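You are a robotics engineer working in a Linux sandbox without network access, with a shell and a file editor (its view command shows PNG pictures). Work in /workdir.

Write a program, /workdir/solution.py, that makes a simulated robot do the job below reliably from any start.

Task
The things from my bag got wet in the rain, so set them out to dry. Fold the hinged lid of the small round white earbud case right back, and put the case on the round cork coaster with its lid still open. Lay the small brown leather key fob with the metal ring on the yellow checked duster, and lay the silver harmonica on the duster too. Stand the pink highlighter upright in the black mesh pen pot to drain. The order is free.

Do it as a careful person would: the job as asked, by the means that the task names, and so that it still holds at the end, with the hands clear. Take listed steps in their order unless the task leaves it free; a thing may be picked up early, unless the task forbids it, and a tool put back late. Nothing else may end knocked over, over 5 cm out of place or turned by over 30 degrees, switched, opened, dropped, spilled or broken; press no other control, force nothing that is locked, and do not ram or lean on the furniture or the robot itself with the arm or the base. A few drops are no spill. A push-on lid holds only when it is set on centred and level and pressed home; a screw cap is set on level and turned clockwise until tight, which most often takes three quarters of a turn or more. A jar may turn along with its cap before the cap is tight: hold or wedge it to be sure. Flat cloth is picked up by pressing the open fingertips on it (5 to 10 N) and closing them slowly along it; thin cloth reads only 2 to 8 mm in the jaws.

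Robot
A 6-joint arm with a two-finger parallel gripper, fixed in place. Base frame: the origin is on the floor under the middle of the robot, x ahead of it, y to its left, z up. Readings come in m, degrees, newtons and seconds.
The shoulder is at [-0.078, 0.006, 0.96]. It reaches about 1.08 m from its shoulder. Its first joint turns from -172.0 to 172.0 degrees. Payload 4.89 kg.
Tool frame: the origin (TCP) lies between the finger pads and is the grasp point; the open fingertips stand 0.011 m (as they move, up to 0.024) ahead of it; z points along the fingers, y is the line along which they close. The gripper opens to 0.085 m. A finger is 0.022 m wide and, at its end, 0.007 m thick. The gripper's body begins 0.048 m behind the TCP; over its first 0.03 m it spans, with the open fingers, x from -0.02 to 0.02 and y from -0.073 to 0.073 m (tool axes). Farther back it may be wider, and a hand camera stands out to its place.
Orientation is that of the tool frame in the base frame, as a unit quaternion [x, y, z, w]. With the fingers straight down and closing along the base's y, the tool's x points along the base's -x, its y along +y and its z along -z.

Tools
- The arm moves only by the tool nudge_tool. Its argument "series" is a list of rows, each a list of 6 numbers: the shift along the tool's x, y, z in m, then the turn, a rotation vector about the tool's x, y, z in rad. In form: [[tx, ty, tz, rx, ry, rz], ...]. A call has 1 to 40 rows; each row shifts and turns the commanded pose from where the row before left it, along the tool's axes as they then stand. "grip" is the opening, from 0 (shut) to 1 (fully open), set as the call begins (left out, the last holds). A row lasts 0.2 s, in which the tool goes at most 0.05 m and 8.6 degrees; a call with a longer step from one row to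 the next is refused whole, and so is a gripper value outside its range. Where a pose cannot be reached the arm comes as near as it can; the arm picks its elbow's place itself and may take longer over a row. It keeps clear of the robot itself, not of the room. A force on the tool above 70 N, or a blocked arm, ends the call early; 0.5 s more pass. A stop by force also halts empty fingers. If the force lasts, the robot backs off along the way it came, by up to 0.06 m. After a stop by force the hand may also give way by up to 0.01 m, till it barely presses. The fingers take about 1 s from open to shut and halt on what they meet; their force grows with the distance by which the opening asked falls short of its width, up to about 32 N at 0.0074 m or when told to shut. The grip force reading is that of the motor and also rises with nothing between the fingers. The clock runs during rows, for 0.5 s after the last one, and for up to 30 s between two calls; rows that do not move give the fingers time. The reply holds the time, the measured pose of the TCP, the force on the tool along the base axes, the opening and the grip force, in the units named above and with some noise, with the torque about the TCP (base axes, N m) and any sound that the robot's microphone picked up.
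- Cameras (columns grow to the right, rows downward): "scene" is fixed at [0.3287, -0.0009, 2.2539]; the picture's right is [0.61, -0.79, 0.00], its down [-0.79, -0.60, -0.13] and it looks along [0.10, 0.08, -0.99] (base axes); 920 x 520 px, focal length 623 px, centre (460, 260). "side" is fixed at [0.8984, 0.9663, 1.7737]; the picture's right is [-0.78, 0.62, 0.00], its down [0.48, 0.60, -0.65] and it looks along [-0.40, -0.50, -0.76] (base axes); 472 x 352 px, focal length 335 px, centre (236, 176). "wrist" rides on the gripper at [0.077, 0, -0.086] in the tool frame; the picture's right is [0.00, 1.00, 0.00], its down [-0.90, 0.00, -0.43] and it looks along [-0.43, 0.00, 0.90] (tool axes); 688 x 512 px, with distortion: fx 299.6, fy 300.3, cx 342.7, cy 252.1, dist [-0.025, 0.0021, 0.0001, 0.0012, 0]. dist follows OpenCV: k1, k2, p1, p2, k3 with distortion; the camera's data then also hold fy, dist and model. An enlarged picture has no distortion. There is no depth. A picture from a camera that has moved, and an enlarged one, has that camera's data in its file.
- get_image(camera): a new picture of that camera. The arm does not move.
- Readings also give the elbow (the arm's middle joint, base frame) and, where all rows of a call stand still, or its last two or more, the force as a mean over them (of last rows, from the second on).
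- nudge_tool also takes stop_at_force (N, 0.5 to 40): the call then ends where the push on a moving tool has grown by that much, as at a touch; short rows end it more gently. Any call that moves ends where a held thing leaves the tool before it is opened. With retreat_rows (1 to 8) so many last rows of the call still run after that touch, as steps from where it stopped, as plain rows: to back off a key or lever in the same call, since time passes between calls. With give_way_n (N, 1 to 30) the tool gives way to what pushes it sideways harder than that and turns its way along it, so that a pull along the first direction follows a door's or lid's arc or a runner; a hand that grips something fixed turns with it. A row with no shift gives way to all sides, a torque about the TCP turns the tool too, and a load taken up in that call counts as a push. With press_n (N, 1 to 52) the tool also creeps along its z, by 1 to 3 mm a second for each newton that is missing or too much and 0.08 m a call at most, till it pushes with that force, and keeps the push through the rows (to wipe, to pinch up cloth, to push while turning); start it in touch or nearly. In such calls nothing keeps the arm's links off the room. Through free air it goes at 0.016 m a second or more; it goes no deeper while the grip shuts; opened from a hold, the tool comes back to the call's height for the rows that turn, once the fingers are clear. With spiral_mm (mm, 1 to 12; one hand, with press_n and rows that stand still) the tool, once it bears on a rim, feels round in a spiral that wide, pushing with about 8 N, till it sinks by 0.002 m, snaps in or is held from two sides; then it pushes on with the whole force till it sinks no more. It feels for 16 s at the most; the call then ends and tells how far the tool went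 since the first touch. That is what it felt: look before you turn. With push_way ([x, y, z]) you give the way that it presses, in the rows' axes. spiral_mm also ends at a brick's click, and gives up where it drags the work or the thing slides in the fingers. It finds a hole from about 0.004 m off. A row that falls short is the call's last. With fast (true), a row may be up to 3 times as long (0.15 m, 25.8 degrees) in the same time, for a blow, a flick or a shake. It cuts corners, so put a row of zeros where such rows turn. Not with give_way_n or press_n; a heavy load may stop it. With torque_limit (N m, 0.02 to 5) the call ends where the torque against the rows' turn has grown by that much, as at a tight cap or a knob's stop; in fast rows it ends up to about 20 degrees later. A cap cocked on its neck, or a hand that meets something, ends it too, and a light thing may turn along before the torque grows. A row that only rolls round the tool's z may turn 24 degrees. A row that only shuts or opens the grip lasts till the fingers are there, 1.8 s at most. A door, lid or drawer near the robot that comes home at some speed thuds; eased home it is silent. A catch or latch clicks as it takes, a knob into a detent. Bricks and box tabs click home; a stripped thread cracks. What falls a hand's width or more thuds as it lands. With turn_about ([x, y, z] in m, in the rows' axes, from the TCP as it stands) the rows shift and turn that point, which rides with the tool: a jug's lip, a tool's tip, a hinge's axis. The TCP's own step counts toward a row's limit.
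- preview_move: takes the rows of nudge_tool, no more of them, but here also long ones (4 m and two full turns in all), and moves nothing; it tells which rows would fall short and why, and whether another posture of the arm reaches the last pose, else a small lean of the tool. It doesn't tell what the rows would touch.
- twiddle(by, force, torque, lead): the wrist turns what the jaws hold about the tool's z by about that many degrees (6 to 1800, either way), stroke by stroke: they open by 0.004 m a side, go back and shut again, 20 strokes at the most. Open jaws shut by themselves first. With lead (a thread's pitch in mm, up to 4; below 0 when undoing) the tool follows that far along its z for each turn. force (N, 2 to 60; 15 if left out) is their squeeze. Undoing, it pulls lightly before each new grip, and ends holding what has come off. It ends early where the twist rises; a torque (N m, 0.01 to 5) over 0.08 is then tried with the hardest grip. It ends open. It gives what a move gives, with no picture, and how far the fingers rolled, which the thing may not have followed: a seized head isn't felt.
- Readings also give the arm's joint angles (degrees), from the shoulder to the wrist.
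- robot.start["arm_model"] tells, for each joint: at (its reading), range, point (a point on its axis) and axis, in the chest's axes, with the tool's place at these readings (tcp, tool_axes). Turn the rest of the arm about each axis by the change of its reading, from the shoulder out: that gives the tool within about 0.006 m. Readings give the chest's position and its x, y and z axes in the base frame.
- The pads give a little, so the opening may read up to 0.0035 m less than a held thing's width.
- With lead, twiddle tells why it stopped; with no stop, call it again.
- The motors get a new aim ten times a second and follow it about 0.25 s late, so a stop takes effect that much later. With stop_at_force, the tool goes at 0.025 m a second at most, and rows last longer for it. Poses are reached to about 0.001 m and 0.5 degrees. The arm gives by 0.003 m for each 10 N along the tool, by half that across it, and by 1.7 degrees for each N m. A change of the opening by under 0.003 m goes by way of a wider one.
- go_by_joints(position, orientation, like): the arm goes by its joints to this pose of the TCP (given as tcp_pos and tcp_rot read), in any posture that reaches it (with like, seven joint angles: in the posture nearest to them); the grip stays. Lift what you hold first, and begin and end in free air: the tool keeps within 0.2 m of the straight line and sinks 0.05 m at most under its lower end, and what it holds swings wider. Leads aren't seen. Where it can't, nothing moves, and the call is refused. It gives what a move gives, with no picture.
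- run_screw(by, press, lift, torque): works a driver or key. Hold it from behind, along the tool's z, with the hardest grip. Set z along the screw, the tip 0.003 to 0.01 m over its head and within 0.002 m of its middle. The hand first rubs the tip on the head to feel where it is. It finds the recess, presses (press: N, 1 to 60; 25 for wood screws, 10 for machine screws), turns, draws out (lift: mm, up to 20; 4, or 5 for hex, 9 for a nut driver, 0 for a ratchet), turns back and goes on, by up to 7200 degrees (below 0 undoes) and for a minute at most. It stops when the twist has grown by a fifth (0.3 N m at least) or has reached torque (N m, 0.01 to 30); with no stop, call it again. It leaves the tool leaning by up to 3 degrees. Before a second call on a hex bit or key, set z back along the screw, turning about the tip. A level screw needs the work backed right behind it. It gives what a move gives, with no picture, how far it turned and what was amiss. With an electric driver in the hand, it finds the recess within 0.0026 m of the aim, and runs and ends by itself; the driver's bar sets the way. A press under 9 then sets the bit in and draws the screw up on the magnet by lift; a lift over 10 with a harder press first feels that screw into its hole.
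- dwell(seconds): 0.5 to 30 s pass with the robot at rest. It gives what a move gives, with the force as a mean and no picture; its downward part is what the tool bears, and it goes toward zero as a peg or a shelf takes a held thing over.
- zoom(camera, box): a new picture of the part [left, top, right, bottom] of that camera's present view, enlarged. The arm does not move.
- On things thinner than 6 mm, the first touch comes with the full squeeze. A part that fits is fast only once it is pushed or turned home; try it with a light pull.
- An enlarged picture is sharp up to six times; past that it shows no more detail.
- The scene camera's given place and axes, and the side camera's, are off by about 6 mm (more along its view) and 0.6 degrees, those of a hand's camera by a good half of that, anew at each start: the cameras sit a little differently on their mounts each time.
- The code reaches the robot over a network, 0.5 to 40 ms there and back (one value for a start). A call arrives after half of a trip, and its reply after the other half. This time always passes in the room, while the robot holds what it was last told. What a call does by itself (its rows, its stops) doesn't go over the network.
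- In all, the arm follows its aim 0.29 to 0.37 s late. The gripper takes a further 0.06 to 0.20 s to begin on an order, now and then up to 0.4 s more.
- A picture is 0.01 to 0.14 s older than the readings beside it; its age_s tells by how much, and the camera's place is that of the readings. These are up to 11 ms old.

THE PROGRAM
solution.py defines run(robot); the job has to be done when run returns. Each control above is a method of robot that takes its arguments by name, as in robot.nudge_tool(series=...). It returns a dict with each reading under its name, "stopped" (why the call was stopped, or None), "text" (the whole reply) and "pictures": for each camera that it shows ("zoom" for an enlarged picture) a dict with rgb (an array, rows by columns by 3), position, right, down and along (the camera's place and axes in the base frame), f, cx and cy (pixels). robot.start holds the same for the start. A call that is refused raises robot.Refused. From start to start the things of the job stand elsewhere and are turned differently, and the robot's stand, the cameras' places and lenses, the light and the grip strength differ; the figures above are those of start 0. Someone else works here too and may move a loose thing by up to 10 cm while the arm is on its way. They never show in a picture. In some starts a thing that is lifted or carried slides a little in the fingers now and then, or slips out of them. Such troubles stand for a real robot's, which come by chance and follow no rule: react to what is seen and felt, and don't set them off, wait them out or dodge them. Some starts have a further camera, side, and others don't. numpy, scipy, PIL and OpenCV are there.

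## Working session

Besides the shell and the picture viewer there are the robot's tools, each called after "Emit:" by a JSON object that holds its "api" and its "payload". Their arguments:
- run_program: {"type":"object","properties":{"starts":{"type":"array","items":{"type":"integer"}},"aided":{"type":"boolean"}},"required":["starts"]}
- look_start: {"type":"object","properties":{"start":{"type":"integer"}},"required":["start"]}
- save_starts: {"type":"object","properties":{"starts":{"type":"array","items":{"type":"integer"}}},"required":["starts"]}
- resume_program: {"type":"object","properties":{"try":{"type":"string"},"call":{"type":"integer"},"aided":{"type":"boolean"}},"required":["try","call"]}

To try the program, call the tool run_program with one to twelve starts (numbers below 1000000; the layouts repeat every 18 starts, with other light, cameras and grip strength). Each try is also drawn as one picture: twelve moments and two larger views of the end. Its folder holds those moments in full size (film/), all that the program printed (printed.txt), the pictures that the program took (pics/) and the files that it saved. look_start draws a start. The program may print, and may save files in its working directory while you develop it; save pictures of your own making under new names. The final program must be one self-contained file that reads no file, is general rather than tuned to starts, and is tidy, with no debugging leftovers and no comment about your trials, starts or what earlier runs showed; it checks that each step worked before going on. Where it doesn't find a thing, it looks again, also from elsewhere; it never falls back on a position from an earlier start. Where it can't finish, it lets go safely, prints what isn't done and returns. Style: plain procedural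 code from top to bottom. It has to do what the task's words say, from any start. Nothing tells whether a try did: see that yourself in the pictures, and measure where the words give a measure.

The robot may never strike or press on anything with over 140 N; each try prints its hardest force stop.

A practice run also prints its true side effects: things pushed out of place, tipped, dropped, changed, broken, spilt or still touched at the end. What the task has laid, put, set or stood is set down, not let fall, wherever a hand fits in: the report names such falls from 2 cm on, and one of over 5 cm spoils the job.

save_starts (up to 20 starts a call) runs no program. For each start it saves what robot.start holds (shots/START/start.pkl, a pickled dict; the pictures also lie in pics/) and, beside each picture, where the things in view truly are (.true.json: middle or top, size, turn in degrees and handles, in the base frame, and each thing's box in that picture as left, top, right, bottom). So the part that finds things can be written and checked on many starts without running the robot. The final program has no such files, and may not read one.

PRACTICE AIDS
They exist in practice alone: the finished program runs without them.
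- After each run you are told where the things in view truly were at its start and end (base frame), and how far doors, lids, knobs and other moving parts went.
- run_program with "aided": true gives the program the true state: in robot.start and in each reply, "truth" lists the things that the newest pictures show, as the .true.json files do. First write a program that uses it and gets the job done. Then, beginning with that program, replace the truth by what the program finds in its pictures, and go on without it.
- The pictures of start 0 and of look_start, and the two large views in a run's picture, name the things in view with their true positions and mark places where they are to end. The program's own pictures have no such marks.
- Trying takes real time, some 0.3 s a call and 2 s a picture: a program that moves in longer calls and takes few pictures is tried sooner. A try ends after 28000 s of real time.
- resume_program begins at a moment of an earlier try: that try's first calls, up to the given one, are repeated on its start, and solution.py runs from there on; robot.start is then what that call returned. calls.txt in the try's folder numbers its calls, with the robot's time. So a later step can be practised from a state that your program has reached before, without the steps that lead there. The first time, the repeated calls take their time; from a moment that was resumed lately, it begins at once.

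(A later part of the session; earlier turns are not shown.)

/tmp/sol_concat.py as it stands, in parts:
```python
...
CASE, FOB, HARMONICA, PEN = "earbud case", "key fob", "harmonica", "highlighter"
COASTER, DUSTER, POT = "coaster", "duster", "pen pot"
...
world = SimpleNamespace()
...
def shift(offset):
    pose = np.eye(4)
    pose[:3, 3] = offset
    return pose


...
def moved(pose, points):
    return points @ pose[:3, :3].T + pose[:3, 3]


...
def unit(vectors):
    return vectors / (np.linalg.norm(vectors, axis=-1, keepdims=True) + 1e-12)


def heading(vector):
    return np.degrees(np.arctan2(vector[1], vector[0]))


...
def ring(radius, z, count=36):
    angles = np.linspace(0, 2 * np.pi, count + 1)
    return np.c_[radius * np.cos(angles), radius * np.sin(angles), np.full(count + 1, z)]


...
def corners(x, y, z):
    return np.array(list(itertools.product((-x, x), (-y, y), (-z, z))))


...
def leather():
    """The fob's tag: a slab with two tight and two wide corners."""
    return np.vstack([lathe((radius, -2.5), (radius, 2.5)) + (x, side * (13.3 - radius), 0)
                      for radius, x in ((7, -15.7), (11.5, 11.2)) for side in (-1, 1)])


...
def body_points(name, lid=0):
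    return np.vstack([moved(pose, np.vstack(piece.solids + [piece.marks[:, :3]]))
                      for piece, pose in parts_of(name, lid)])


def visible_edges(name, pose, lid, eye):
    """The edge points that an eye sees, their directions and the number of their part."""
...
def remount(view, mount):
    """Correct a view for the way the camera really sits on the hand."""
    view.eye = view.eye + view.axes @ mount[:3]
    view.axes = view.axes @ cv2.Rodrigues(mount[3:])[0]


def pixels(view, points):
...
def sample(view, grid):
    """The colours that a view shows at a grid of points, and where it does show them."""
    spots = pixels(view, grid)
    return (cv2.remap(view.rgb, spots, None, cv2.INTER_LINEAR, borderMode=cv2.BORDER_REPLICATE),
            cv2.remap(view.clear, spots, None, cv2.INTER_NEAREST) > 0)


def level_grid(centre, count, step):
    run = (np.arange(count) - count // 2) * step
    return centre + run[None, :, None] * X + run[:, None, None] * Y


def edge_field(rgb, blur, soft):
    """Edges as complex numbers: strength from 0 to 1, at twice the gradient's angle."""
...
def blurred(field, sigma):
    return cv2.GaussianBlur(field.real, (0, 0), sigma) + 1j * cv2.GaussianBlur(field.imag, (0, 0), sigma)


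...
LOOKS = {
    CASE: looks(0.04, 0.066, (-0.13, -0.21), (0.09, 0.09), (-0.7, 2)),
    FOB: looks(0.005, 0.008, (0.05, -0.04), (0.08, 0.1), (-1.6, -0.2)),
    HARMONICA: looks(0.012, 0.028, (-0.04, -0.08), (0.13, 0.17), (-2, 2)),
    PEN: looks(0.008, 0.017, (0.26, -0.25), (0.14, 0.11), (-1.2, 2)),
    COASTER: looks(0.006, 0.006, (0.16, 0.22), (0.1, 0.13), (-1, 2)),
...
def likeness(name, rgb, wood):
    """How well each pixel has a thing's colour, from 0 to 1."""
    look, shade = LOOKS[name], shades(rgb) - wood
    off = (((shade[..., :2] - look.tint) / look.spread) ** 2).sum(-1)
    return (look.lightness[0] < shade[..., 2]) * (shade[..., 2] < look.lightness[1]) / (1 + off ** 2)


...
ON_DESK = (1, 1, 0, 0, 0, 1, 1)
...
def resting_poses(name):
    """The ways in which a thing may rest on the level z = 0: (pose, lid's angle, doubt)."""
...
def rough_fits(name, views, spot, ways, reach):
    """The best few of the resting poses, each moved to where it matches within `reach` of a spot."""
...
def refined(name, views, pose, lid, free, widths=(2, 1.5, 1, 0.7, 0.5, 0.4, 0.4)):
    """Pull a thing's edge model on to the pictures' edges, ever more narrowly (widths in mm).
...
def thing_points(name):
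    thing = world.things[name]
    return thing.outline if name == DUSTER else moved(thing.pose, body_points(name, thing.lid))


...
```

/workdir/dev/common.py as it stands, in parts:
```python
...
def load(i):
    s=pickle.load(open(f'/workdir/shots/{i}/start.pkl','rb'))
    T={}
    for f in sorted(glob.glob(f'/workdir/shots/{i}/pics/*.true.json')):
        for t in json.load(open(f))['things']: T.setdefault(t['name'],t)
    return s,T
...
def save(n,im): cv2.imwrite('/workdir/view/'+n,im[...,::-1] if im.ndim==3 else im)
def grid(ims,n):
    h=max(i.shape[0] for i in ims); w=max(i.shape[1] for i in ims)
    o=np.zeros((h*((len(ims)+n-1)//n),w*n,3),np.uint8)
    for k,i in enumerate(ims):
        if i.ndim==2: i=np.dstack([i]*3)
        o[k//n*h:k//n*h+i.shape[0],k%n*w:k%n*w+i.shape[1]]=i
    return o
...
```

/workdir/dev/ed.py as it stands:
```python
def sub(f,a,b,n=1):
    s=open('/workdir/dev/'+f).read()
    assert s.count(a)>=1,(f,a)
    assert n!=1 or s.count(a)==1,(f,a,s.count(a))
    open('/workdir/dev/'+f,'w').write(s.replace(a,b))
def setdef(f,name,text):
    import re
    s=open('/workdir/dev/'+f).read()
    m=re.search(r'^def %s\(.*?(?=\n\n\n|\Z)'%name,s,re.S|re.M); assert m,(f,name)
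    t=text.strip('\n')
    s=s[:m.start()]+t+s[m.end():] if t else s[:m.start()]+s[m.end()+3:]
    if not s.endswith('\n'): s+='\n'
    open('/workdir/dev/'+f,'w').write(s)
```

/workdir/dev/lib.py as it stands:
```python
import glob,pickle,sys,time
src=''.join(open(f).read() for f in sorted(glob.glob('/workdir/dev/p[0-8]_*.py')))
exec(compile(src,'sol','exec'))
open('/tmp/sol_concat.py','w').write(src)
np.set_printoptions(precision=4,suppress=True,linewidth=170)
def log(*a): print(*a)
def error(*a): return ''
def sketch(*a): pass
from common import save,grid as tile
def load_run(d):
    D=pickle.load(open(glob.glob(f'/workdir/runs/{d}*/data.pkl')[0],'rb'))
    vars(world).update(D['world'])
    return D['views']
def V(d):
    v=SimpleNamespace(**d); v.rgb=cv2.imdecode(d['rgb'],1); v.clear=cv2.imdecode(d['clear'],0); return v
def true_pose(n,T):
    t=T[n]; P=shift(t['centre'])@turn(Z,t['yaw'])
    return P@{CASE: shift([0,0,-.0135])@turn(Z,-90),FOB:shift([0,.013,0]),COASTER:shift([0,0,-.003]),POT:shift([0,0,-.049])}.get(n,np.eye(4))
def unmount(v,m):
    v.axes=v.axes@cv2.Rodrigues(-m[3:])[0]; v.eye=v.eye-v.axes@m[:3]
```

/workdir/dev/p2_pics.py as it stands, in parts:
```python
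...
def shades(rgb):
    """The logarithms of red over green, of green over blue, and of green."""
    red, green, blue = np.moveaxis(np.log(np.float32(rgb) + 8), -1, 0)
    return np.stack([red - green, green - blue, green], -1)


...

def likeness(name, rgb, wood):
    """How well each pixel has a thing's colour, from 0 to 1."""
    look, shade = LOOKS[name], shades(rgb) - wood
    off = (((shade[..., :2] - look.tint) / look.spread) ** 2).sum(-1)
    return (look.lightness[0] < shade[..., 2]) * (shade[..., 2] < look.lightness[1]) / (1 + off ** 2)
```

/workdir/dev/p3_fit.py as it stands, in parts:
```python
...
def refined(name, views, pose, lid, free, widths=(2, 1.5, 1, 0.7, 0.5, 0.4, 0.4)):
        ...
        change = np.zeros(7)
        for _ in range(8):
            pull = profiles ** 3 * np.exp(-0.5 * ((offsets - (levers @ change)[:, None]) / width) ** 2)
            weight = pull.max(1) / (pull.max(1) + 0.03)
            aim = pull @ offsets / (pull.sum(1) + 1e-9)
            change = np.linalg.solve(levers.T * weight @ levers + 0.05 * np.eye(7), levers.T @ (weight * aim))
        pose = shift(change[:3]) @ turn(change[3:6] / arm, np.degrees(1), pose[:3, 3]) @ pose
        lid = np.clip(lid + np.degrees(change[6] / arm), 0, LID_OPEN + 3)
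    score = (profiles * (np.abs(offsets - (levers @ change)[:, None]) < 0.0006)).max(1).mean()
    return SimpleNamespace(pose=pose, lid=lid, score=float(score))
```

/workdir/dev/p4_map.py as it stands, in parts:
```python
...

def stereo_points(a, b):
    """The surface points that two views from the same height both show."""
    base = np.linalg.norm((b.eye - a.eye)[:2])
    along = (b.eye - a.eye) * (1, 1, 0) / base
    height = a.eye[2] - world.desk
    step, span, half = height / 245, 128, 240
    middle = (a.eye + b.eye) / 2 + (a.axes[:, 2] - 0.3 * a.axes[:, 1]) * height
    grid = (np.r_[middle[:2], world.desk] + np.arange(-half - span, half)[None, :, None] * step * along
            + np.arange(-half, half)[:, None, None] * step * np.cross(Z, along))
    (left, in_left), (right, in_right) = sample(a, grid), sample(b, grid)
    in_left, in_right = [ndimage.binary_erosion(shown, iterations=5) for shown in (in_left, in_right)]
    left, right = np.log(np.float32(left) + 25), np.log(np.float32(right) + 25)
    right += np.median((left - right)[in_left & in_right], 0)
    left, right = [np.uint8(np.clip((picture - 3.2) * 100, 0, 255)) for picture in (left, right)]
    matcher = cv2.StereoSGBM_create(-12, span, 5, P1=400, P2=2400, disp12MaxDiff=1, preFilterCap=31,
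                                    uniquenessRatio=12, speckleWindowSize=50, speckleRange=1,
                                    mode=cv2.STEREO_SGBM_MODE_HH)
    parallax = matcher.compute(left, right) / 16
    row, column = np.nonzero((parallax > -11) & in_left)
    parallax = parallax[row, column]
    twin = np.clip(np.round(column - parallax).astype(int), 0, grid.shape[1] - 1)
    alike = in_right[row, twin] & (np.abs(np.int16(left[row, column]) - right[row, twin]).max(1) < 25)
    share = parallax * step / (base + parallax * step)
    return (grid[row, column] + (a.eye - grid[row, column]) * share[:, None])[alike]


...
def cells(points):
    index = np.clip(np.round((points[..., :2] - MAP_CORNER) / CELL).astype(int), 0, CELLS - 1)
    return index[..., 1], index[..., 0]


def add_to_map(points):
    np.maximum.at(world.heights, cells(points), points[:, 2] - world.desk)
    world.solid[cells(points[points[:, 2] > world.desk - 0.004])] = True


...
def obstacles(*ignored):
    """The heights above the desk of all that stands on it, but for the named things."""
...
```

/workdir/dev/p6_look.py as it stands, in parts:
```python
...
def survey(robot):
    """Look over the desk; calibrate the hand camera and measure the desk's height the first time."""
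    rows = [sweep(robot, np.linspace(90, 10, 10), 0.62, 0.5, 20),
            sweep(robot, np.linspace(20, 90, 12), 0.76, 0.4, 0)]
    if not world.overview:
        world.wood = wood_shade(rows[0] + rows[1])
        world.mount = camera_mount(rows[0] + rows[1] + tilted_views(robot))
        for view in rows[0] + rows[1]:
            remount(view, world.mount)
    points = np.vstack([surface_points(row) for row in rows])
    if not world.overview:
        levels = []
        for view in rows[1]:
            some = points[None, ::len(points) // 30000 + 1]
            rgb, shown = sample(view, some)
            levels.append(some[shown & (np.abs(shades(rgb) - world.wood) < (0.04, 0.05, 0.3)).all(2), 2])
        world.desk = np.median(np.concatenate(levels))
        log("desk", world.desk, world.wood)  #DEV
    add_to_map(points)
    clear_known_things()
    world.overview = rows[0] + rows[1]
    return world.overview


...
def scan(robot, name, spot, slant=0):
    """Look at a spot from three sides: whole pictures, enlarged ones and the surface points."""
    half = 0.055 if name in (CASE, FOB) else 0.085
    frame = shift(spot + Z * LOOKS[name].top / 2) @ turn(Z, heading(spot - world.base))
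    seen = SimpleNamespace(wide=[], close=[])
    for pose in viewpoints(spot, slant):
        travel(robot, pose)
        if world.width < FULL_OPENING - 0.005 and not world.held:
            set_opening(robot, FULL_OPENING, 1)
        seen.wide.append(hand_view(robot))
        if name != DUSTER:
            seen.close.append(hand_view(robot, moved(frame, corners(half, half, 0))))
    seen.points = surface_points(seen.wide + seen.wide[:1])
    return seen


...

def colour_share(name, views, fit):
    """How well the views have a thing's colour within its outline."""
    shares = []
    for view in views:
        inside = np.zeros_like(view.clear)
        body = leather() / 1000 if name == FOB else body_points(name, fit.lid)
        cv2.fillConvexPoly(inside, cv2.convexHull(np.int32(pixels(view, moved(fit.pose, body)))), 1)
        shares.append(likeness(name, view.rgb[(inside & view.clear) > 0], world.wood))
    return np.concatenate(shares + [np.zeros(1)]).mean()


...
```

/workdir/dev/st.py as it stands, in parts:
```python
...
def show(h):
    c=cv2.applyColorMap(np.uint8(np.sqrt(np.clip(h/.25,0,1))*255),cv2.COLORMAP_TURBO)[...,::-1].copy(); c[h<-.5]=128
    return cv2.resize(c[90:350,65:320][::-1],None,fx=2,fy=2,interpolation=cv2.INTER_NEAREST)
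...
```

View /workdir/view/a.jpg

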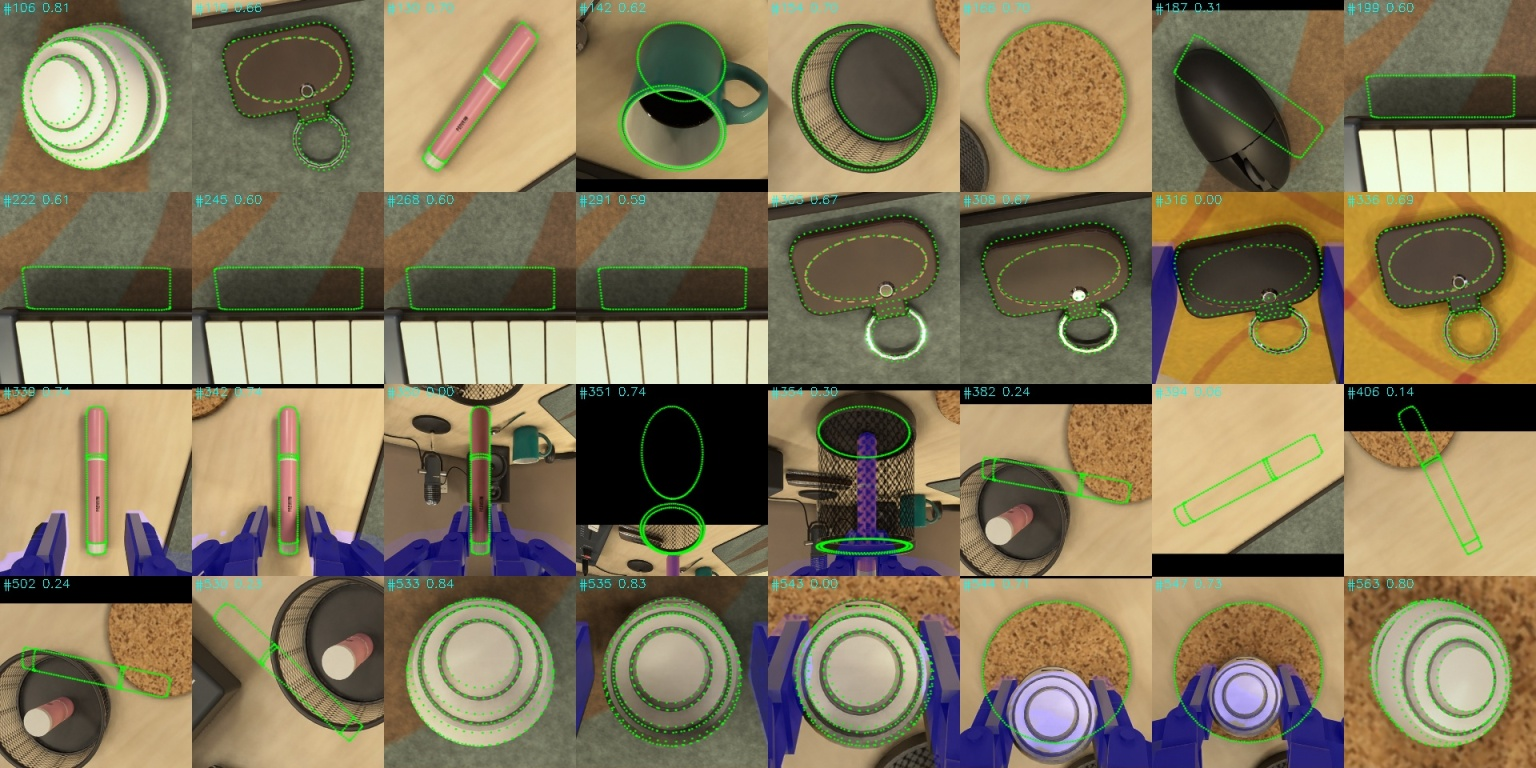

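```bash
cd /workdir/dev; cat >> lib.py <<'EOF'
def crop(v,pts,size=300,k0=1.25,over=None):
    uv=pixels(v,pts); c=(uv.min(0)+uv.max(0))/2; k=size/(k0*np.ptp(uv,axis=0).max())
    im=cv2.warpAffine(v.rgb,np.array([[k,0,size/2-k*c[0]],[0,k,size/2-k*c[1]]]),(size,size),flags=cv2.INTER_CUBIC)
    if over is not None:
        for p in (pixels(v,over)-c)*k+size/2: cv2.circle(im,tuple(np.int32(p*8)),5,(0,255,0),-1,cv2.LINE_AA,3)
    return im
def scan_at(D,call):
    ds=[d for d in D if call-12<d['call']<=call][-6:]
    return SimpleNamespace(wide=[V(d) for d in ds[0::2]],close=[V(d) for d in ds[1::2]],truth=ds[-1]['truth'])
def fits_in(run):
    import re
    out=[];last=0
    for l in open(glob.glob(f'/workdir/runs/{run}*/log.txt')[0]):
        if l[0]!='#': continue
        m=re.match(r'#(\d+) \S+ fit (\D+) (\[\S+\]).*score (\S+) colour (\S+)(?: ERR \[(\S+)\] (\S+))?',l); c=int(l.split()[0][1:])
        if m: out.append(SimpleNamespace(call=c,name=m[2],pos=np.array(eval(m[3])),score=float(m[4]),ok=bool(m[6]) and np.linalg.norm(eval(m[6]))<8,scan=c-last>=10,line=l))
        last=c
    return out
EOF
cat > c5.py <<'EOF'
from lib import *
ims=[]
for s in (36,38,39,40):
    r=f'007_start{s}'; D=load_run(r)
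    for f in [f for f in fits_in(r) if f.name==HARMONICA and f.ok and f.scan][:2]:
        S=scan_at(D,f.call); ims.append(crop(S.close[len(ims)%3],moved(true_pose(HARMONICA,S.truth),body_points(HARMONICA)),k0=1.1))
r='007_start37'; D=load_run(r); f=[f for f in fits_in(r) if f.name==HARMONICA][-1]; print(f.line); S=scan_at(D,f.call); ims.append(crop(S.close[0],thing_points(HARMONICA),over=visible_edges(HARMONICA,world.things[HARMONICA].pose,0,S.close[0].eye)[0]))
ims.append(ims[-1]*0)
r='007_start38'; D=load_run(r); S=scan_at(D,742); P=true_pose(CASE,S.truth)
for v in S.close[:2]: ims.append(crop(v,moved(P,body_points(CASE,105))))
ims.append(crop(v,moved(P,body_points(CASE,105)),over=visible_edges(CASE,P,105,v.eye)[0]))
spot=np.r_[P[:2,3],.752]
for p,l,_ in rough_fits(CASE,S.close,spot,resting_poses(CASE),.04):
    f=refined(CASE,S.close,shift(.004*Z)@p,l,ON_DESK); print(heading(p[:3,0]),l,f.lid,f.score)
f=refined(CASE,S.close,P,105,ON_DESK); print(heading(P[:3,0]),f.lid,f.score)
r='007_start40'; D=load_run(r); S=scan_at(D,356); P=true_pose(CASE,S.truth)
for v in S.close[:2]: ims.append(crop(v,moved(P,corners(.045,.045,.02))))
save('a.jpg',tile(ims,5))
EOF
python3 c5.py
```

```text
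#186 268s fit harmonica [0.1541,0.8535,0.763] 125.8 lean 8.538e-07 lid 0 score 0.5701 colour 0.8991 ERR [-497.9,388.5,3.0] 13.8 tilt 0

105.00000000000001 0 0.0 0.6108125448226929
45.0 0 0.0 0.6058051586151123
135.0 0 0.0 0.61266028881073
75.0 0 0.0 0.6080145239830017
-165.00000000000003 0 0.0 0.6219850182533264
-120.00000000000001 0 0.0 0.6165474057197571
87.00000000000001 105.21498254113303 0.8111041188240051
```

View /workdir/view/a.jpg

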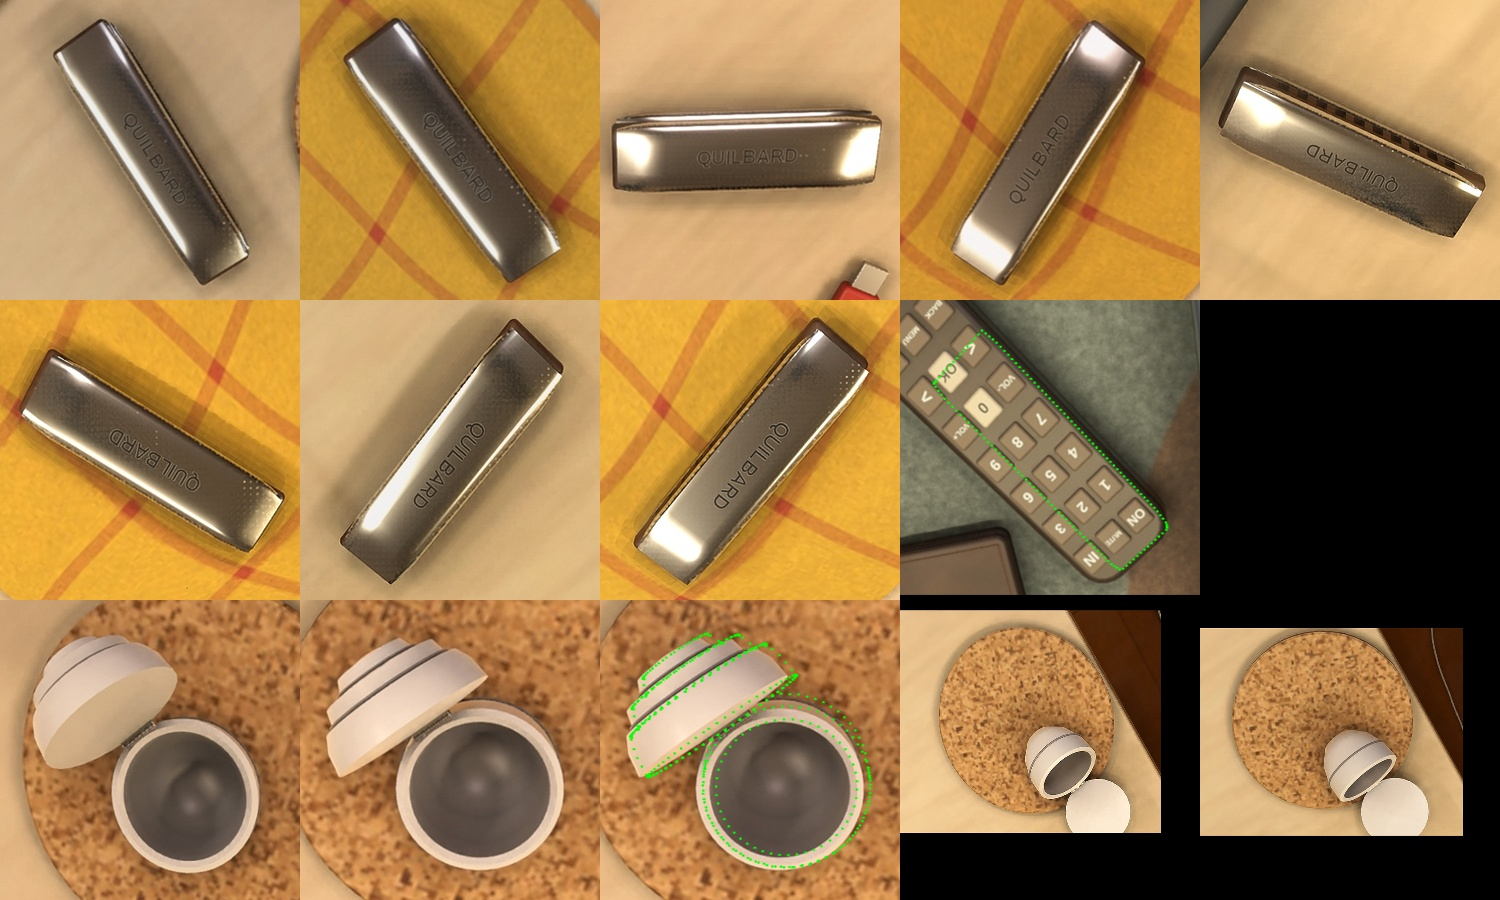

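```bash
cd /workdir/dev; python3 - <<'EOF'
from ed import *
s=open('p4_map.py').read()
s=s.replace('''def stereo_points(a, b):
    """The surface points that two views from the same height both show."""''','''def stereo_pair(a, b):
    """What two views from the same height both show: its points, and their heights as the first sees them."""''')
s=s.replace('''    share = parallax * step / (base + parallax * step)
    return (grid[row, column] + (a.eye - grid[row, column]) * share[:, None])[alike]
''','''    row, column, apart = row[alike], column[alike], parallax[alike, None] * step
    points = grid[row, column] + (a.eye - grid[row, column]) * apart / (base + apart)
    levels = np.full(left.shape[:2], np.nan, np.float32)
    levels[row, column] = points[:, 2]
    return SimpleNamespace(points=points[(row + column) % 2 == 0], levels=levels, eye=a.eye,
                           corner=grid[0, 0].copy(), axes=np.c_[np.cross(Z, along), along] / step)
''')
open('p4_map.py','w').write(s)
setdef('p4_map.py','surface_points','''
def stereo_pairs(views):
    return [stereo_pair(a, b) for a, b in zip(views, views[1:])]


def surface_points(pairs, witnesses=()):
    """The points that several stereo pairs agree on, and that few others look right through."""
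    points = np.vstack([pair.points for pair in pairs])
    agree, deny = 0, 0
    for pair in [*pairs, *witnesses]:
        sight = points - pair.eye
        on_desk = pair.eye - pair.corner + sight * ((pair.corner - pair.eye)[2] / sight[:, 2:])
        cell = np.clip(np.round(on_desk @ pair.axes).astype(int), 0, np.array(pair.levels.shape) - 1)
        above = points[:, 2] - pair.levels[cell[:, 0], cell[:, 1]]
        agree, deny = agree + (np.abs(above) < 0.004), deny + (above > 0.02)
    return points[(agree >= 2) & (deny < agree - 1)]
''')
sub('p6_look.py','points = np.vstack([surface_points(row) for row in rows])','points = surface_points(stereo_pairs(rows[0]) + stereo_pairs(rows[1]))')
sub('p6_look.py','surface_points(seen.wide + seen.wide[:1])','surface_points(stereo_pairs(seen.wide + seen.wide[:1]))')
EOF
cat >> lib.py <<'EOF'
def overview(D):
    vs=[V(d) for d in D[:22]]
    for v in vs: remount(v,world.mount)
    return vs
def mapim(h=None):
    h = obstacles() if h is None else h; c = cv2.applyColorMap(np.uint8(np.sqrt(np.clip(h / .25, 0, 1)) * 255), cv2.COLORMAP_TURBO); c[~world.solid & (h == 0)] = 128
    return cv2.resize(c[340:590, 340:580][::-1,:,::-1], None, fx=1.6, fy=1.6, interpolation=cv2.INTER_NEAREST)
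EOF
cat > c6.py <<'EOF'
from lib import *
ims=[];ims2=[]
for s in (36,37,39,41):
    r=f'007_start{s}'; D=load_run(r); vs=overview(D); world.things={}
    world.heights[:]=0; world.solid[:]=0
    t=time.time(); P=stereo_pairs(vs[:10])+stereo_pairs(vs[10:]); t1=time.time(); add_to_map(surface_points(P)); print(t1-t,time.time()-t1)
    ims.append(mapim())
    for f in [f for f in fits_in(r) if f.scan][:(22 if s==41 else 8)]:
        S=scan_at(D,f.call); add_to_map(surface_points(stereo_pairs(S.wide+S.wide[:1])))
    ims2.append(mapim())
save('a.png',tile(ims+ims2,4))
EOF
time python3 c6.py
```

```text
7.148916721343994 1.7948877811431885
5.450406074523926 1.341221809387207
4.891752243041992 1.369915246963501
5.44553279876709 1.4044709205627441
real	1m15.794s
user	1m14.103s
sys	0m12.678s
```

View /workdir/view/a.png

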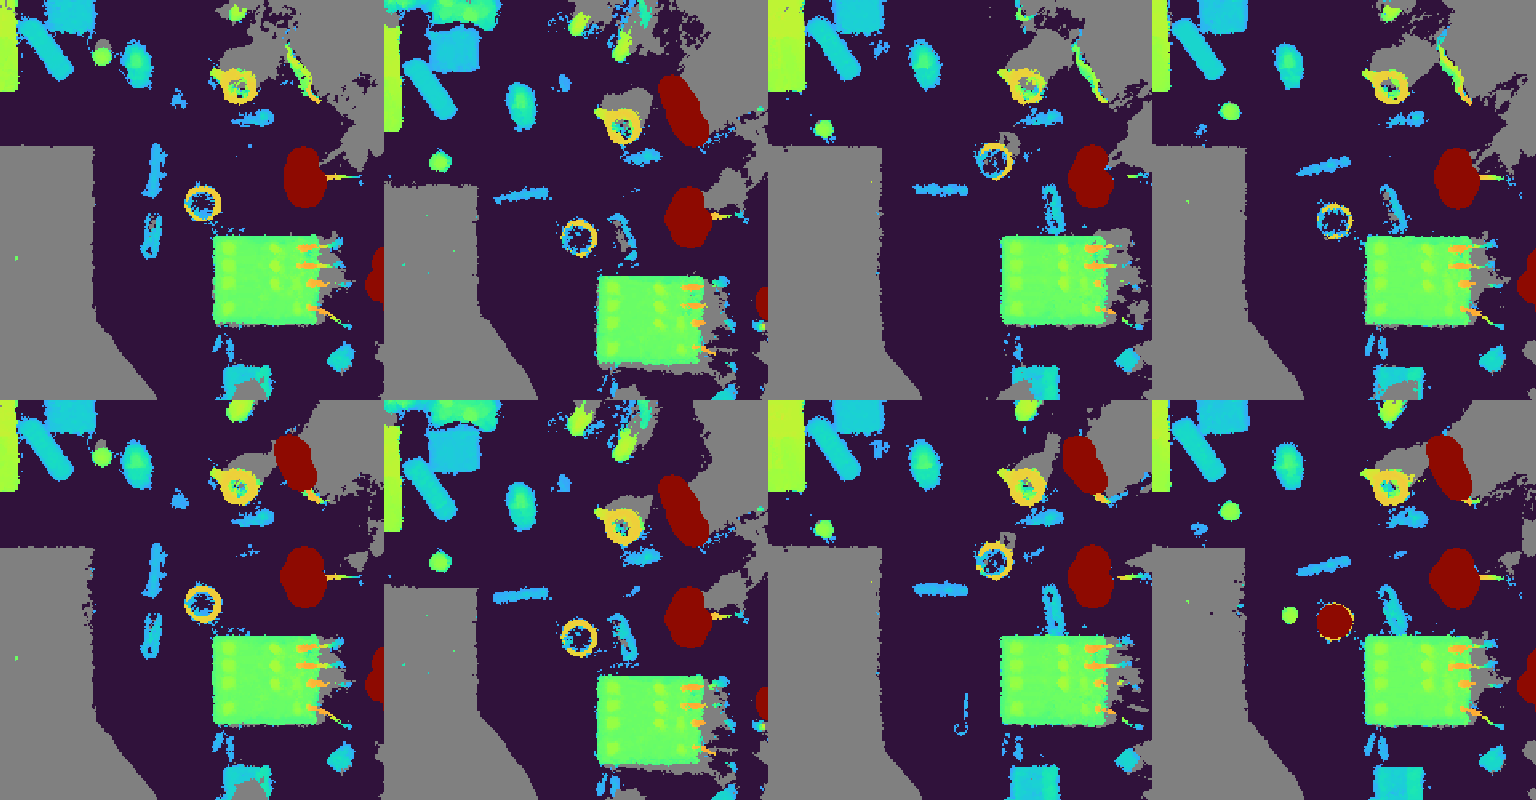

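```bash
cd /workdir/dev; python3 - <<'EOF'
from ed import *
sub('p4_map.py','(pairs, witnesses=())','(pairs)')
sub('p4_map.py','in [*pairs, *witnesses]:','in pairs:')
EOF
cat > c7.py <<'EOF'
from lib import *
import lib
old=edge_stencil
def white(name, pose, lid, eye, centre, count, step):
    points, ways, _ = visible_edges(name, pose, lid, eye)
    both = np.stack([points, points + ways * 1e-4]) - eye
    flat = (eye + both * (centre[2] - eye[2]) / both[..., 2:] - centre)[..., :2] / step
    way = unit(flat[1] - flat[0]) @ (1,1j)
    w=1/(1+(way**2*np.conj(np.mean(way**2))).real)
    cell = np.round(flat[0]).astype(int) % count
    stencil = np.zeros((count, count), np.complex64)
    np.add.at(stencil, (cell[:, 1], cell[:, 0]), -way ** 2 * w / w.sum())
    return np.conj(fft.fft2(stencil))
R={}
for s in (36,37,38,39,40,41):
  r=f'007_start{s}'; D=load_run(r); views=overview(D); T=D[30]['truth']
  world.heights[:]=0; add_to_map(surface_points(stereo_pairs(views[:10])+stereo_pairs(views[10:])))
  for name in (CASE,FOB,HARMONICA,PEN,POT,COASTER):
    count, step = 800, 0.0016
    middle = np.mean([view.eye + view.axes[:, 2] * 0.2 for view in views], 0)
    foot = np.r_[middle[:2], world.desk + 0.002]; centre = foot + Z * LOOKS[name].level
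    g = level_grid(centre, count, step)
    edges, colour, seen, mean = 0, 0, 0.3, 0
    for view in views:
        rgb, shown = sample(view, g)
        edges = edges + edge_field(rgb, 0.6, 0.04) * shown
        colour = colour + likeness(name, rgb, world.wood) * shown
        seen = seen + shown; mean=mean+np.float32(rgb)*shown[...,None]
    spectrum = fft.fft2(blurred(np.complex64(edges / seen), 0.7))
    M=[]
    for st in (old,white):
        match=0
        for rest, lid,_ in resting_poses(name)[::2]:
            match = np.maximum(match, fft.ifft2(spectrum * st(name, shift(foot) @ rest, lid, centre + Z, centre, count, step)).real)
        M.append(np.float16(match))
    R[s,name]=dict(M=M,colour=np.float16(colour/seen),mean=np.uint8(mean/(seen[...,None]-.299)),true=true_pose(name,T)[:3,3],centre=centre,base=world.base,wood=world.wood,H=np.float16(world.heights[cells(g)]),solid=world.solid[cells(g)],standing=np.float16(ndimage.median_filter(world.heights, 5)[cells(g)]))
pickle.dump(R,open('/tmp/spots.pkl','wb'))
EOF
time python3 c7.py
cat > c8.py <<'EOF'
from lib import *
R=pickle.load(open('/tmp/spots.pkl','rb')); step=.0016
G=lambda a,r: cv2.GaussianBlur(np.float32(a),(0,0),r/step)
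for name in (CASE,FOB,HARMONICA,PEN,POT,COASTER):
  for var in range(4):
    out=[]
    for s in (36,37,38,39,40,41):
        d=R[s,name]; g=level_grid(d['centre'],800,step)
        radius = {DUSTER: 0.05, COASTER: 0.02, POT: 0.02}.get(name, 0.006)
        sc=G(d['colour'],radius)*d['M'][var%2]
        if var>=2: sc*=1.1-G(d['colour'],radius+.025)
        sc*=(d['standing']<LOOKS[name].top+.02)|(name in (COASTER,POT)); sc*=np.linalg.norm((g-d['base'])[...,:2],axis=2)<1.1
        dist=np.linalg.norm((g-d['true'])[...,:2],axis=2); f=sc*(dist>.05); w=g[np.unravel_index(f.argmax(),f.shape)]
        out.append('%.2f/%.1f(%.2f,%.2f)'%(sc[dist<.02].max(),sc[dist<.02].max()/f.max(),w[0],w[1]))
    print(name[:7],var,*out)
EOF
python3 c8.py
```

```text
earbud  0 0.35/2.1(0.89,0.16) 0.36/2.0(0.90,0.07) 0.31/1.6(0.94,0.16) 0.24/1.4(-0.03,0.85) 0.31/1.7(0.89,0.16) 0.30/1.8(0.07,0.86)
earbud  1 0.35/2.3(0.89,0.16) 0.36/2.2(0.90,0.07) 0.31/1.8(0.94,0.16) 0.24/1.8(-0.03,0.85) 0.31/2.0(0.89,0.16) 0.30/2.0(0.89,0.16)
earbud  2 0.31/2.0(0.89,0.16) 0.29/1.7(0.90,0.07) 0.29/1.7(0.94,0.16) 0.22/1.9(0.94,0.16) 0.27/1.7(0.89,0.16) 0.28/1.8(0.89,0.16)
earbud  3 0.31/2.2(0.89,0.16) 0.29/2.0(0.90,0.07) 0.29/1.9(0.94,0.16) 0.22/2.2(0.94,0.16) 0.27/1.9(0.89,0.16) 0.28/2.1(0.89,0.16)
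key fob 0 0.26/1.8(0.20,0.90) 0.20/1.3(0.27,0.90) 0.17/0.9(0.27,0.88) 0.16/1.4(0.26,0.87) 0.24/1.6(0.21,0.88) 0.16/1.0(0.21,0.88)
key fob 1 0.26/1.9(0.20,0.90) 0.20/1.4(0.19,0.90) 0.17/1.0(0.27,0.88) 0.16/1.5(0.27,0.88) 0.24/1.6(0.21,0.88) 0.16/1.0(0.21,0.88)
key fob 2 0.19/1.6(0.89,0.18) 0.15/1.3(0.22,0.78) 0.14/1.0(0.27,0.87) 0.15/1.4(0.26,0.87) 0.19/1.5(0.21,0.88) 0.14/1.1(0.21,0.88)
key fob 3 0.20/1.8(0.89,0.18) 0.15/1.3(0.22,0.78) 0.14/1.0(0.27,0.88) 0.15/1.5(0.27,0.88) 0.19/1.5(0.21,0.88) 0.15/1.2(0.21,0.88)
harmoni 0 0.38/1.0(0.40,0.90) 0.31/0.8(0.40,0.80) 0.37/1.0(0.45,0.90) 0.37/1.1(0.45,0.90) 0.34/0.9(0.40,0.90) 0.28/0.8(0.40,0.89)
harmoni 1 0.36/0.9(0.40,0.90) 0.29/0.7(0.40,0.79) 0.32/0.9(0.45,0.90) 0.33/0.9(0.45,0.90) 0.33/0.8(0.40,0.89) 0.26/0.7(0.40,0.89)
harmoni 2 0.12/0.5(-0.05,0.71) 0.08/0.4(0.04,0.61) 0.17/0.8(0.00,0.71) 0.15/0.8(-0.04,0.71) 0.14/0.7(-0.05,0.71) 0.13/0.6(-0.05,0.71)
harmoni 3 0.11/0.7(-0.14,0.75) 0.07/0.5(-0.14,0.65) 0.15/1.0(-0.09,0.75) 0.13/0.8(-0.09,0.75) 0.13/0.8(-0.14,0.75) 0.12/0.8(0.24,1.08)
highlig 0 0.23/3.3(0.45,0.68) 0.22/2.6(0.34,0.56) 0.21/2.2(0.56,0.61) 0.16/2.3(0.44,0.58) 0.23/2.0(0.43,0.59) 0.18/1.9(0.44,0.63)
highlig 1 0.17/4.4(0.45,0.68) 0.17/2.9(0.34,0.56) 0.16/2.7(0.56,0.61) 0.12/3.0(0.44,0.59) 0.19/2.3(0.43,0.59) 0.15/2.1(0.44,0.63)
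highlig 2 0.21/3.1(0.45,0.68) 0.21/2.5(0.34,0.56) 0.20/2.1(0.56,0.61) 0.16/2.2(0.44,0.58) 0.22/2.0(0.43,0.59) 0.18/1.8(0.44,0.63)
highlig 3 0.16/4.1(0.44,0.58) 0.16/2.7(0.34,0.56) 0.16/2.6(0.56,0.61) 0.12/2.9(0.44,0.59) 0.18/2.2(0.43,0.59) 0.14/2.0(0.44,0.63)
pen pot 0 0.27/0.9(0.65,0.84) 0.27/1.1(0.81,0.78) 0.16/0.6(0.70,0.84) 0.11/0.5(0.70,0.84) 0.16/0.6(0.65,0.84) 0.17/0.6(0.65,0.84)
pen pot 1 0.27/0.9(0.65,0.84) 0.27/1.1(0.81,0.78) 0.16/0.6(0.70,0.84) 0.11/0.5(0.70,0.84) 0.16/0.6(0.65,0.84) 0.17/0.6(0.65,0.84)
pen pot 2 0.20/0.8(0.65,0.84) 0.20/1.0(0.65,0.74) 0.14/0.6(0.70,0.84) 0.09/0.5(0.70,0.84) 0.13/0.5(0.65,0.84) 0.15/0.7(0.65,0.84)
pen pot 3 0.20/0.8(0.65,0.84) 0.20/1.0(0.65,0.74) 0.14/0.6(0.70,0.84) 0.09/0.5(0.70,0.84) 0.13/0.5(0.65,0.84) 0.15/0.7(0.65,0.84)
coaster 0 0.47/11.2(0.32,0.83) 0.48/12.2(0.33,0.75) 0.41/7.2(0.38,0.85) 0.37/8.2(0.38,0.85) 0.39/8.1(0.33,0.85) 0.36/7.3(0.24,1.03)
coaster 1 0.47/11.2(0.32,0.83) 0.48/12.2(0.33,0.75) 0.41/7.2(0.38,0.85) 0.37/8.2(0.38,0.85) 0.39/8.1(0.33,0.85) 0.36/7.3(0.24,1.03)
coaster 2 0.30/8.4(0.27,1.03) 0.31/8.7(0.33,0.75) 0.28/5.5(-0.01,0.76) 0.26/6.4(0.29,1.03) 0.27/6.7(0.33,0.85) 0.25/5.6(0.24,1.03)
coaster 3 0.30/8.4(0.27,1.03) 0.31/8.7(0.33,0.75) 0.28/5.5(-0.01,0.76) 0.26/6.4(0.29,1.03) 0.27/6.7(0.33,0.85) 0.25/5.6(0.24,1.03)
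real	3m46.324s
user	3m42.583s
sys	0m14.194s
```

```bash
cd /workdir/dev; cat > c8.py <<'EOF'
from lib import *
R=pickle.load(open('/tmp/spots.pkl','rb')); step=.0016
G=lambda a,r: cv2.GaussianBlur(np.float32(a),(0,0),r/step)
name=HARMONICA
for hi,rad,sur,off in ((-.3,.006,.03,1.1),(-.2,.006,.03,1.1),(-.3,.01,.04,1.1),(-.2,.01,.04,1.0),(-.15,.01,.04,1.05)):
    LOOKS[name].lightness=(-2,hi)
    out=[]
    for s in (36,37,38,39,40,41):
        d=R[s,name]; g=level_grid(d['centre'],800,step)
        c=likeness(name,d['mean'],d['wood'])
        sc=G(c,rad)*d['M'][1]*(off-G(c,sur))
        sc*=(d['standing']<LOOKS[name].top+.02); sc*=np.linalg.norm((g-d['base'])[...,:2],axis=2)<1.1
        dist=np.linalg.norm((g-d['true'])[...,:2],axis=2); f=sc*(dist>.05); w=g[np.unravel_index(f.argmax(),f.shape)]
        out.append('%.2f/%.1f(%.2f,%.2f)'%(sc[dist<.02].max(),sc[dist<.02].max()/f.max(),w[0],w[1]))
    print(hi,*out)
name=POT
for s in (36,37,38,39,40,41):
    d=R[s,name]; g=level_grid(d['centre'],800,step); dist=np.linalg.norm((g-d['true'])[...,:2],axis=2)
    print(d['M'][1][dist<.02].max(),G(d['colour'],.02)[dist<.002].max(),d['M'][1][dist>.1].max(),d['wood'])
save('a.jpg',tile([R[39,HARMONICA]['mean'][::-1][100:700,50:700],R[39,POT]['mean'][::-1][100:700,50:700]],2))
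EOF
python3 c8.py
```

```text
-0.3 0.27/2.2(0.67,0.15) 0.11/0.5(0.31,1.02) 0.22/1.5(0.21,1.00) 0.24/1.8(0.08,0.83) 0.13/1.0(0.16,1.00) 0.17/1.3(0.78,0.10)
-0.2 0.25/1.5(0.67,0.15) 0.12/0.6(0.31,1.02) 0.27/2.1(0.21,1.00) 0.26/1.6(0.98,0.18) 0.18/1.4(0.67,0.15) 0.21/1.5(0.78,0.10)
-0.3 0.30/2.1(0.40,0.90) 0.10/0.5(0.31,1.02) 0.18/1.2(0.45,0.90) 0.21/1.2(0.45,0.90) 0.14/0.9(0.40,0.90) 0.17/1.4(0.40,0.89)
-0.2 0.25/2.3(0.67,0.15) 0.11/0.6(0.31,1.02) 0.22/2.0(-0.06,0.82) 0.20/2.0(-0.03,0.82) 0.19/1.8(-0.08,0.82) 0.19/1.9(-0.08,0.82)
-0.15 0.26/2.1(0.67,0.15) 0.14/0.7(0.31,1.02) 0.27/2.3(-0.06,0.82) 0.21/1.9(0.98,0.18) 0.27/2.4(-0.08,0.82) 0.18/1.8(0.40,0.89)
0.4634 0.5776957 0.5073 [0.152  0.2587 5.2983]
0.4504 0.6038368 0.501 [0.1534 0.2719 5.3132]
0.4421 0.36741102 0.5044 [0.1509 0.2847 5.3613]
0.3877 0.27125394 0.4807 [0.1588 0.3251 5.3706]
0.4297 0.36897975 0.501 [0.1479 0.2998 5.3327]
0.412 0.4175104 0.4546 [0.0858 0.2528 5.3613]
```

View /workdir/view/a.jpg

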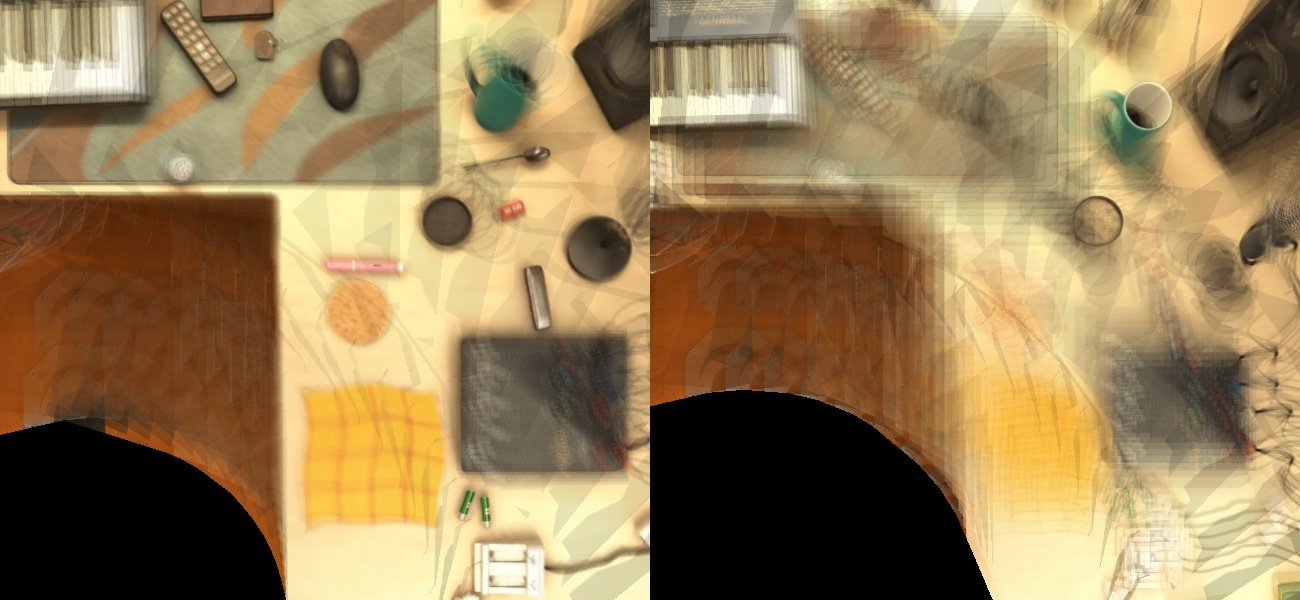

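```bash
cd /workdir/dev; python3 - <<'EOF'
from ed import *
setdef('p2_pics.py','likeness','''
def likeness(name, rgb, wood):
    """How well each pixel has a thing's colour, and not that of the bare desk, from 0 to 1."""
    look, shade = LOOKS[name], shades(rgb) - np.float32(wood)
    off = (shade[..., :2] - np.float32(look.tint)) ** 2 @ np.float32(look.spread) ** -2
    off_desk = shade ** 2 @ np.float32([0.06, 0.1, 0.3]) ** -2
    lit = (look.lightness[0] < shade[..., 2]) & (shade[..., 2] < look.lightness[1])
    return lit / (1 + off ** 2) * (1 - 1 / (1 + off_desk ** 2))
''')
setdef('p3_fit.py','edge_stencil','''
def rarity(ways):
    """Weights for edges, by their flat directions, such that short ends count as much as long sides."""
    doubled = (unit(ways) @ (1, 1j)) ** 2
    weights = 1 / (1.1 + (doubled * np.conj(doubled.mean())).real)
    return weights / weights.sum()


def edge_stencil(name, pose, lid, eye, centre, count, step):
    """The spectrum of a thing's edges as an eye sees them on a level grid round `centre`."""
    points, ways, _ = visible_edges(name, pose, lid, eye)
    both = np.stack([points, points + ways * 1e-4]) - eye
    flat = (eye + both * (centre[2] - eye[2]) / both[..., 2:] - centre)[..., :2] / step
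    way = unit(flat[1] - flat[0])
    cell = np.round(flat[0]).astype(int) % count
    stencil = np.zeros((count, count), np.complex64)
    np.add.at(stencil, (cell[:, 1], cell[:, 0]), -(way @ (1, 1j)) ** 2 * rarity(way))
    return np.conj(fft.fft2(stencil))
''')
sub('p3_fit.py','''< 0.0006)).max(1).mean()''','''< 0.0006)).max(1) @ rarity(levers[:, :2])''')
setdef('p6_look.py','colour_share','''
def colour_shares(name, views, fit):
    """How well the views have a thing's colour within its outline, and just outside it."""
    body = {FOB: leather() / 1000, POT: ring(0.0385, 0.004)}.get(name, body_points(name, fit.lid))
    within, around = [np.zeros(1)], [np.zeros(1)]
    for view in views:
        zones = np.zeros_like(view.clear)
        for zone, margin in enumerate((0.016, 0.005, 0), 1):
            grown = np.vstack(moved(fit.pose, body) + ring(margin, 0, 8)[:, None])
            cv2.fillConvexPoly(zones, cv2.convexHull(np.int32(pixels(view, grown))), zone)
        within.append(likeness(name, view.rgb[zones * view.clear == 3], world.wood))
        around.append(likeness(name, view.rgb[zones * view.clear == 1], world.wood))
    return np.concatenate(within).mean(), np.concatenate(around).mean()
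''')
EOF
cat > c9.py <<'EOF'
from lib import *
import collections
R=collections.defaultdict(list)
for s in (36,37,38,39,40,41):
    r=f'007_start{s}'; D=load_run(r); done=collections.Counter()
    for f in fits_in(r):
        key=(f.name,tuple(np.round(f.pos[:2]/.03)))
        if not f.scan or done[key] or (f.name==CASE and 'tilt 57' in f.line and f.ok): continue
        done[key]+=1
        if f.name==CASE and not f.ok and s not in (36,40): continue
        S=scan_at(D,f.call); spot=np.r_[f.pos[:2],{CASE:f.pos[2],FOB:f.pos[2]-.003}.get(f.name,.7505)]
        fit=max([refined(f.name,S.close,p,l,ON_DESK) for p,l,_ in rough_fits(f.name,S.close,spot,resting_poses(f.name),.03)[:3]],key=lambda f:f.score)
        R[f.name,bool(f.ok)].append((fit.score,*colour_shares(f.name,S.close,fit)))
for k in sorted(R):
    v=sorted(R[k]); print(k,len(v),*['%.2f/%.2f/%.2f'%x for x in (v[:9] if k[1] else v[-9:])])
EOF
time python3 c9.py
```

```text
('coaster', True) 6 0.68/0.71/0.07 0.69/0.82/0.01 0.70/0.78/0.03 0.70/0.88/0.00 0.70/0.71/0.06 0.71/0.87/0.01
('earbud case', False) 23 0.31/0.80/0.51 0.32/0.87/0.75 0.33/0.86/0.72 0.35/0.85/0.69 0.35/0.03/0.07 0.35/0.10/0.22 0.35/0.30/0.32 0.36/0.52/0.41 0.37/0.31/0.19
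('earbud case', True) 11 0.78/0.58/0.06 0.78/0.46/0.10 0.80/0.43/0.00 0.80/0.37/0.00 0.80/0.53/0.00 0.80/0.46/0.08 0.80/0.21/0.00 0.80/0.18/0.04 0.81/0.20/0.00
('harmonica', False) 9 0.37/0.84/0.78 0.38/0.90/0.83 0.39/0.87/0.84 0.40/0.88/0.79 0.40/0.87/0.85 0.45/0.26/0.46 0.46/0.73/0.53 0.46/0.73/0.53 0.52/0.70/0.68
('harmonica', True) 8 0.64/0.62/0.36 0.70/0.66/0.29 0.70/0.72/0.00 0.70/0.78/0.19 0.71/0.61/0.00 0.73/0.60/0.31 0.73/0.64/0.00 0.74/0.67/0.00
('highlighter', False) 13 0.21/0.01/0.01 0.21/0.01/0.01 0.22/0.00/0.01 0.22/0.02/0.04 0.27/0.11/0.03 0.28/0.09/0.05 0.29/0.09/0.02 0.34/0.17/0.07 0.34/0.16/0.06
('highlighter', True) 7 0.63/0.74/0.00 0.64/0.70/0.00 0.64/0.74/0.00 0.65/0.55/0.01 0.65/0.60/0.01 0.66/0.65/0.01 0.67/0.67/0.00
('key fob', False) 5 0.20/0.41/0.43 0.20/0.34/0.47 0.21/0.19/0.30 0.31/0.28/0.26 0.33/0.61/0.24
('key fob', True) 12 0.65/0.75/0.34 0.66/0.68/0.29 0.66/0.55/0.22 0.67/0.56/0.17 0.67/0.74/0.19 0.68/0.55/0.22 0.68/0.62/0.05 0.69/0.68/0.00 0.69/0.57/0.00
('pen pot', False) 5 0.61/0.03/0.07 0.61/0.02/0.09 0.62/0.02/0.08 0.62/0.03/0.13 0.63/0.02/0.07
('pen pot', True) 6 0.69/0.79/0.08 0.71/0.84/0.20 0.71/0.84/0.16 0.71/0.97/0.22 0.71/0.90/0.17 0.72/0.97/0.23
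real	2m16.464s
user	2m11.893s
sys	0m1.682s
```

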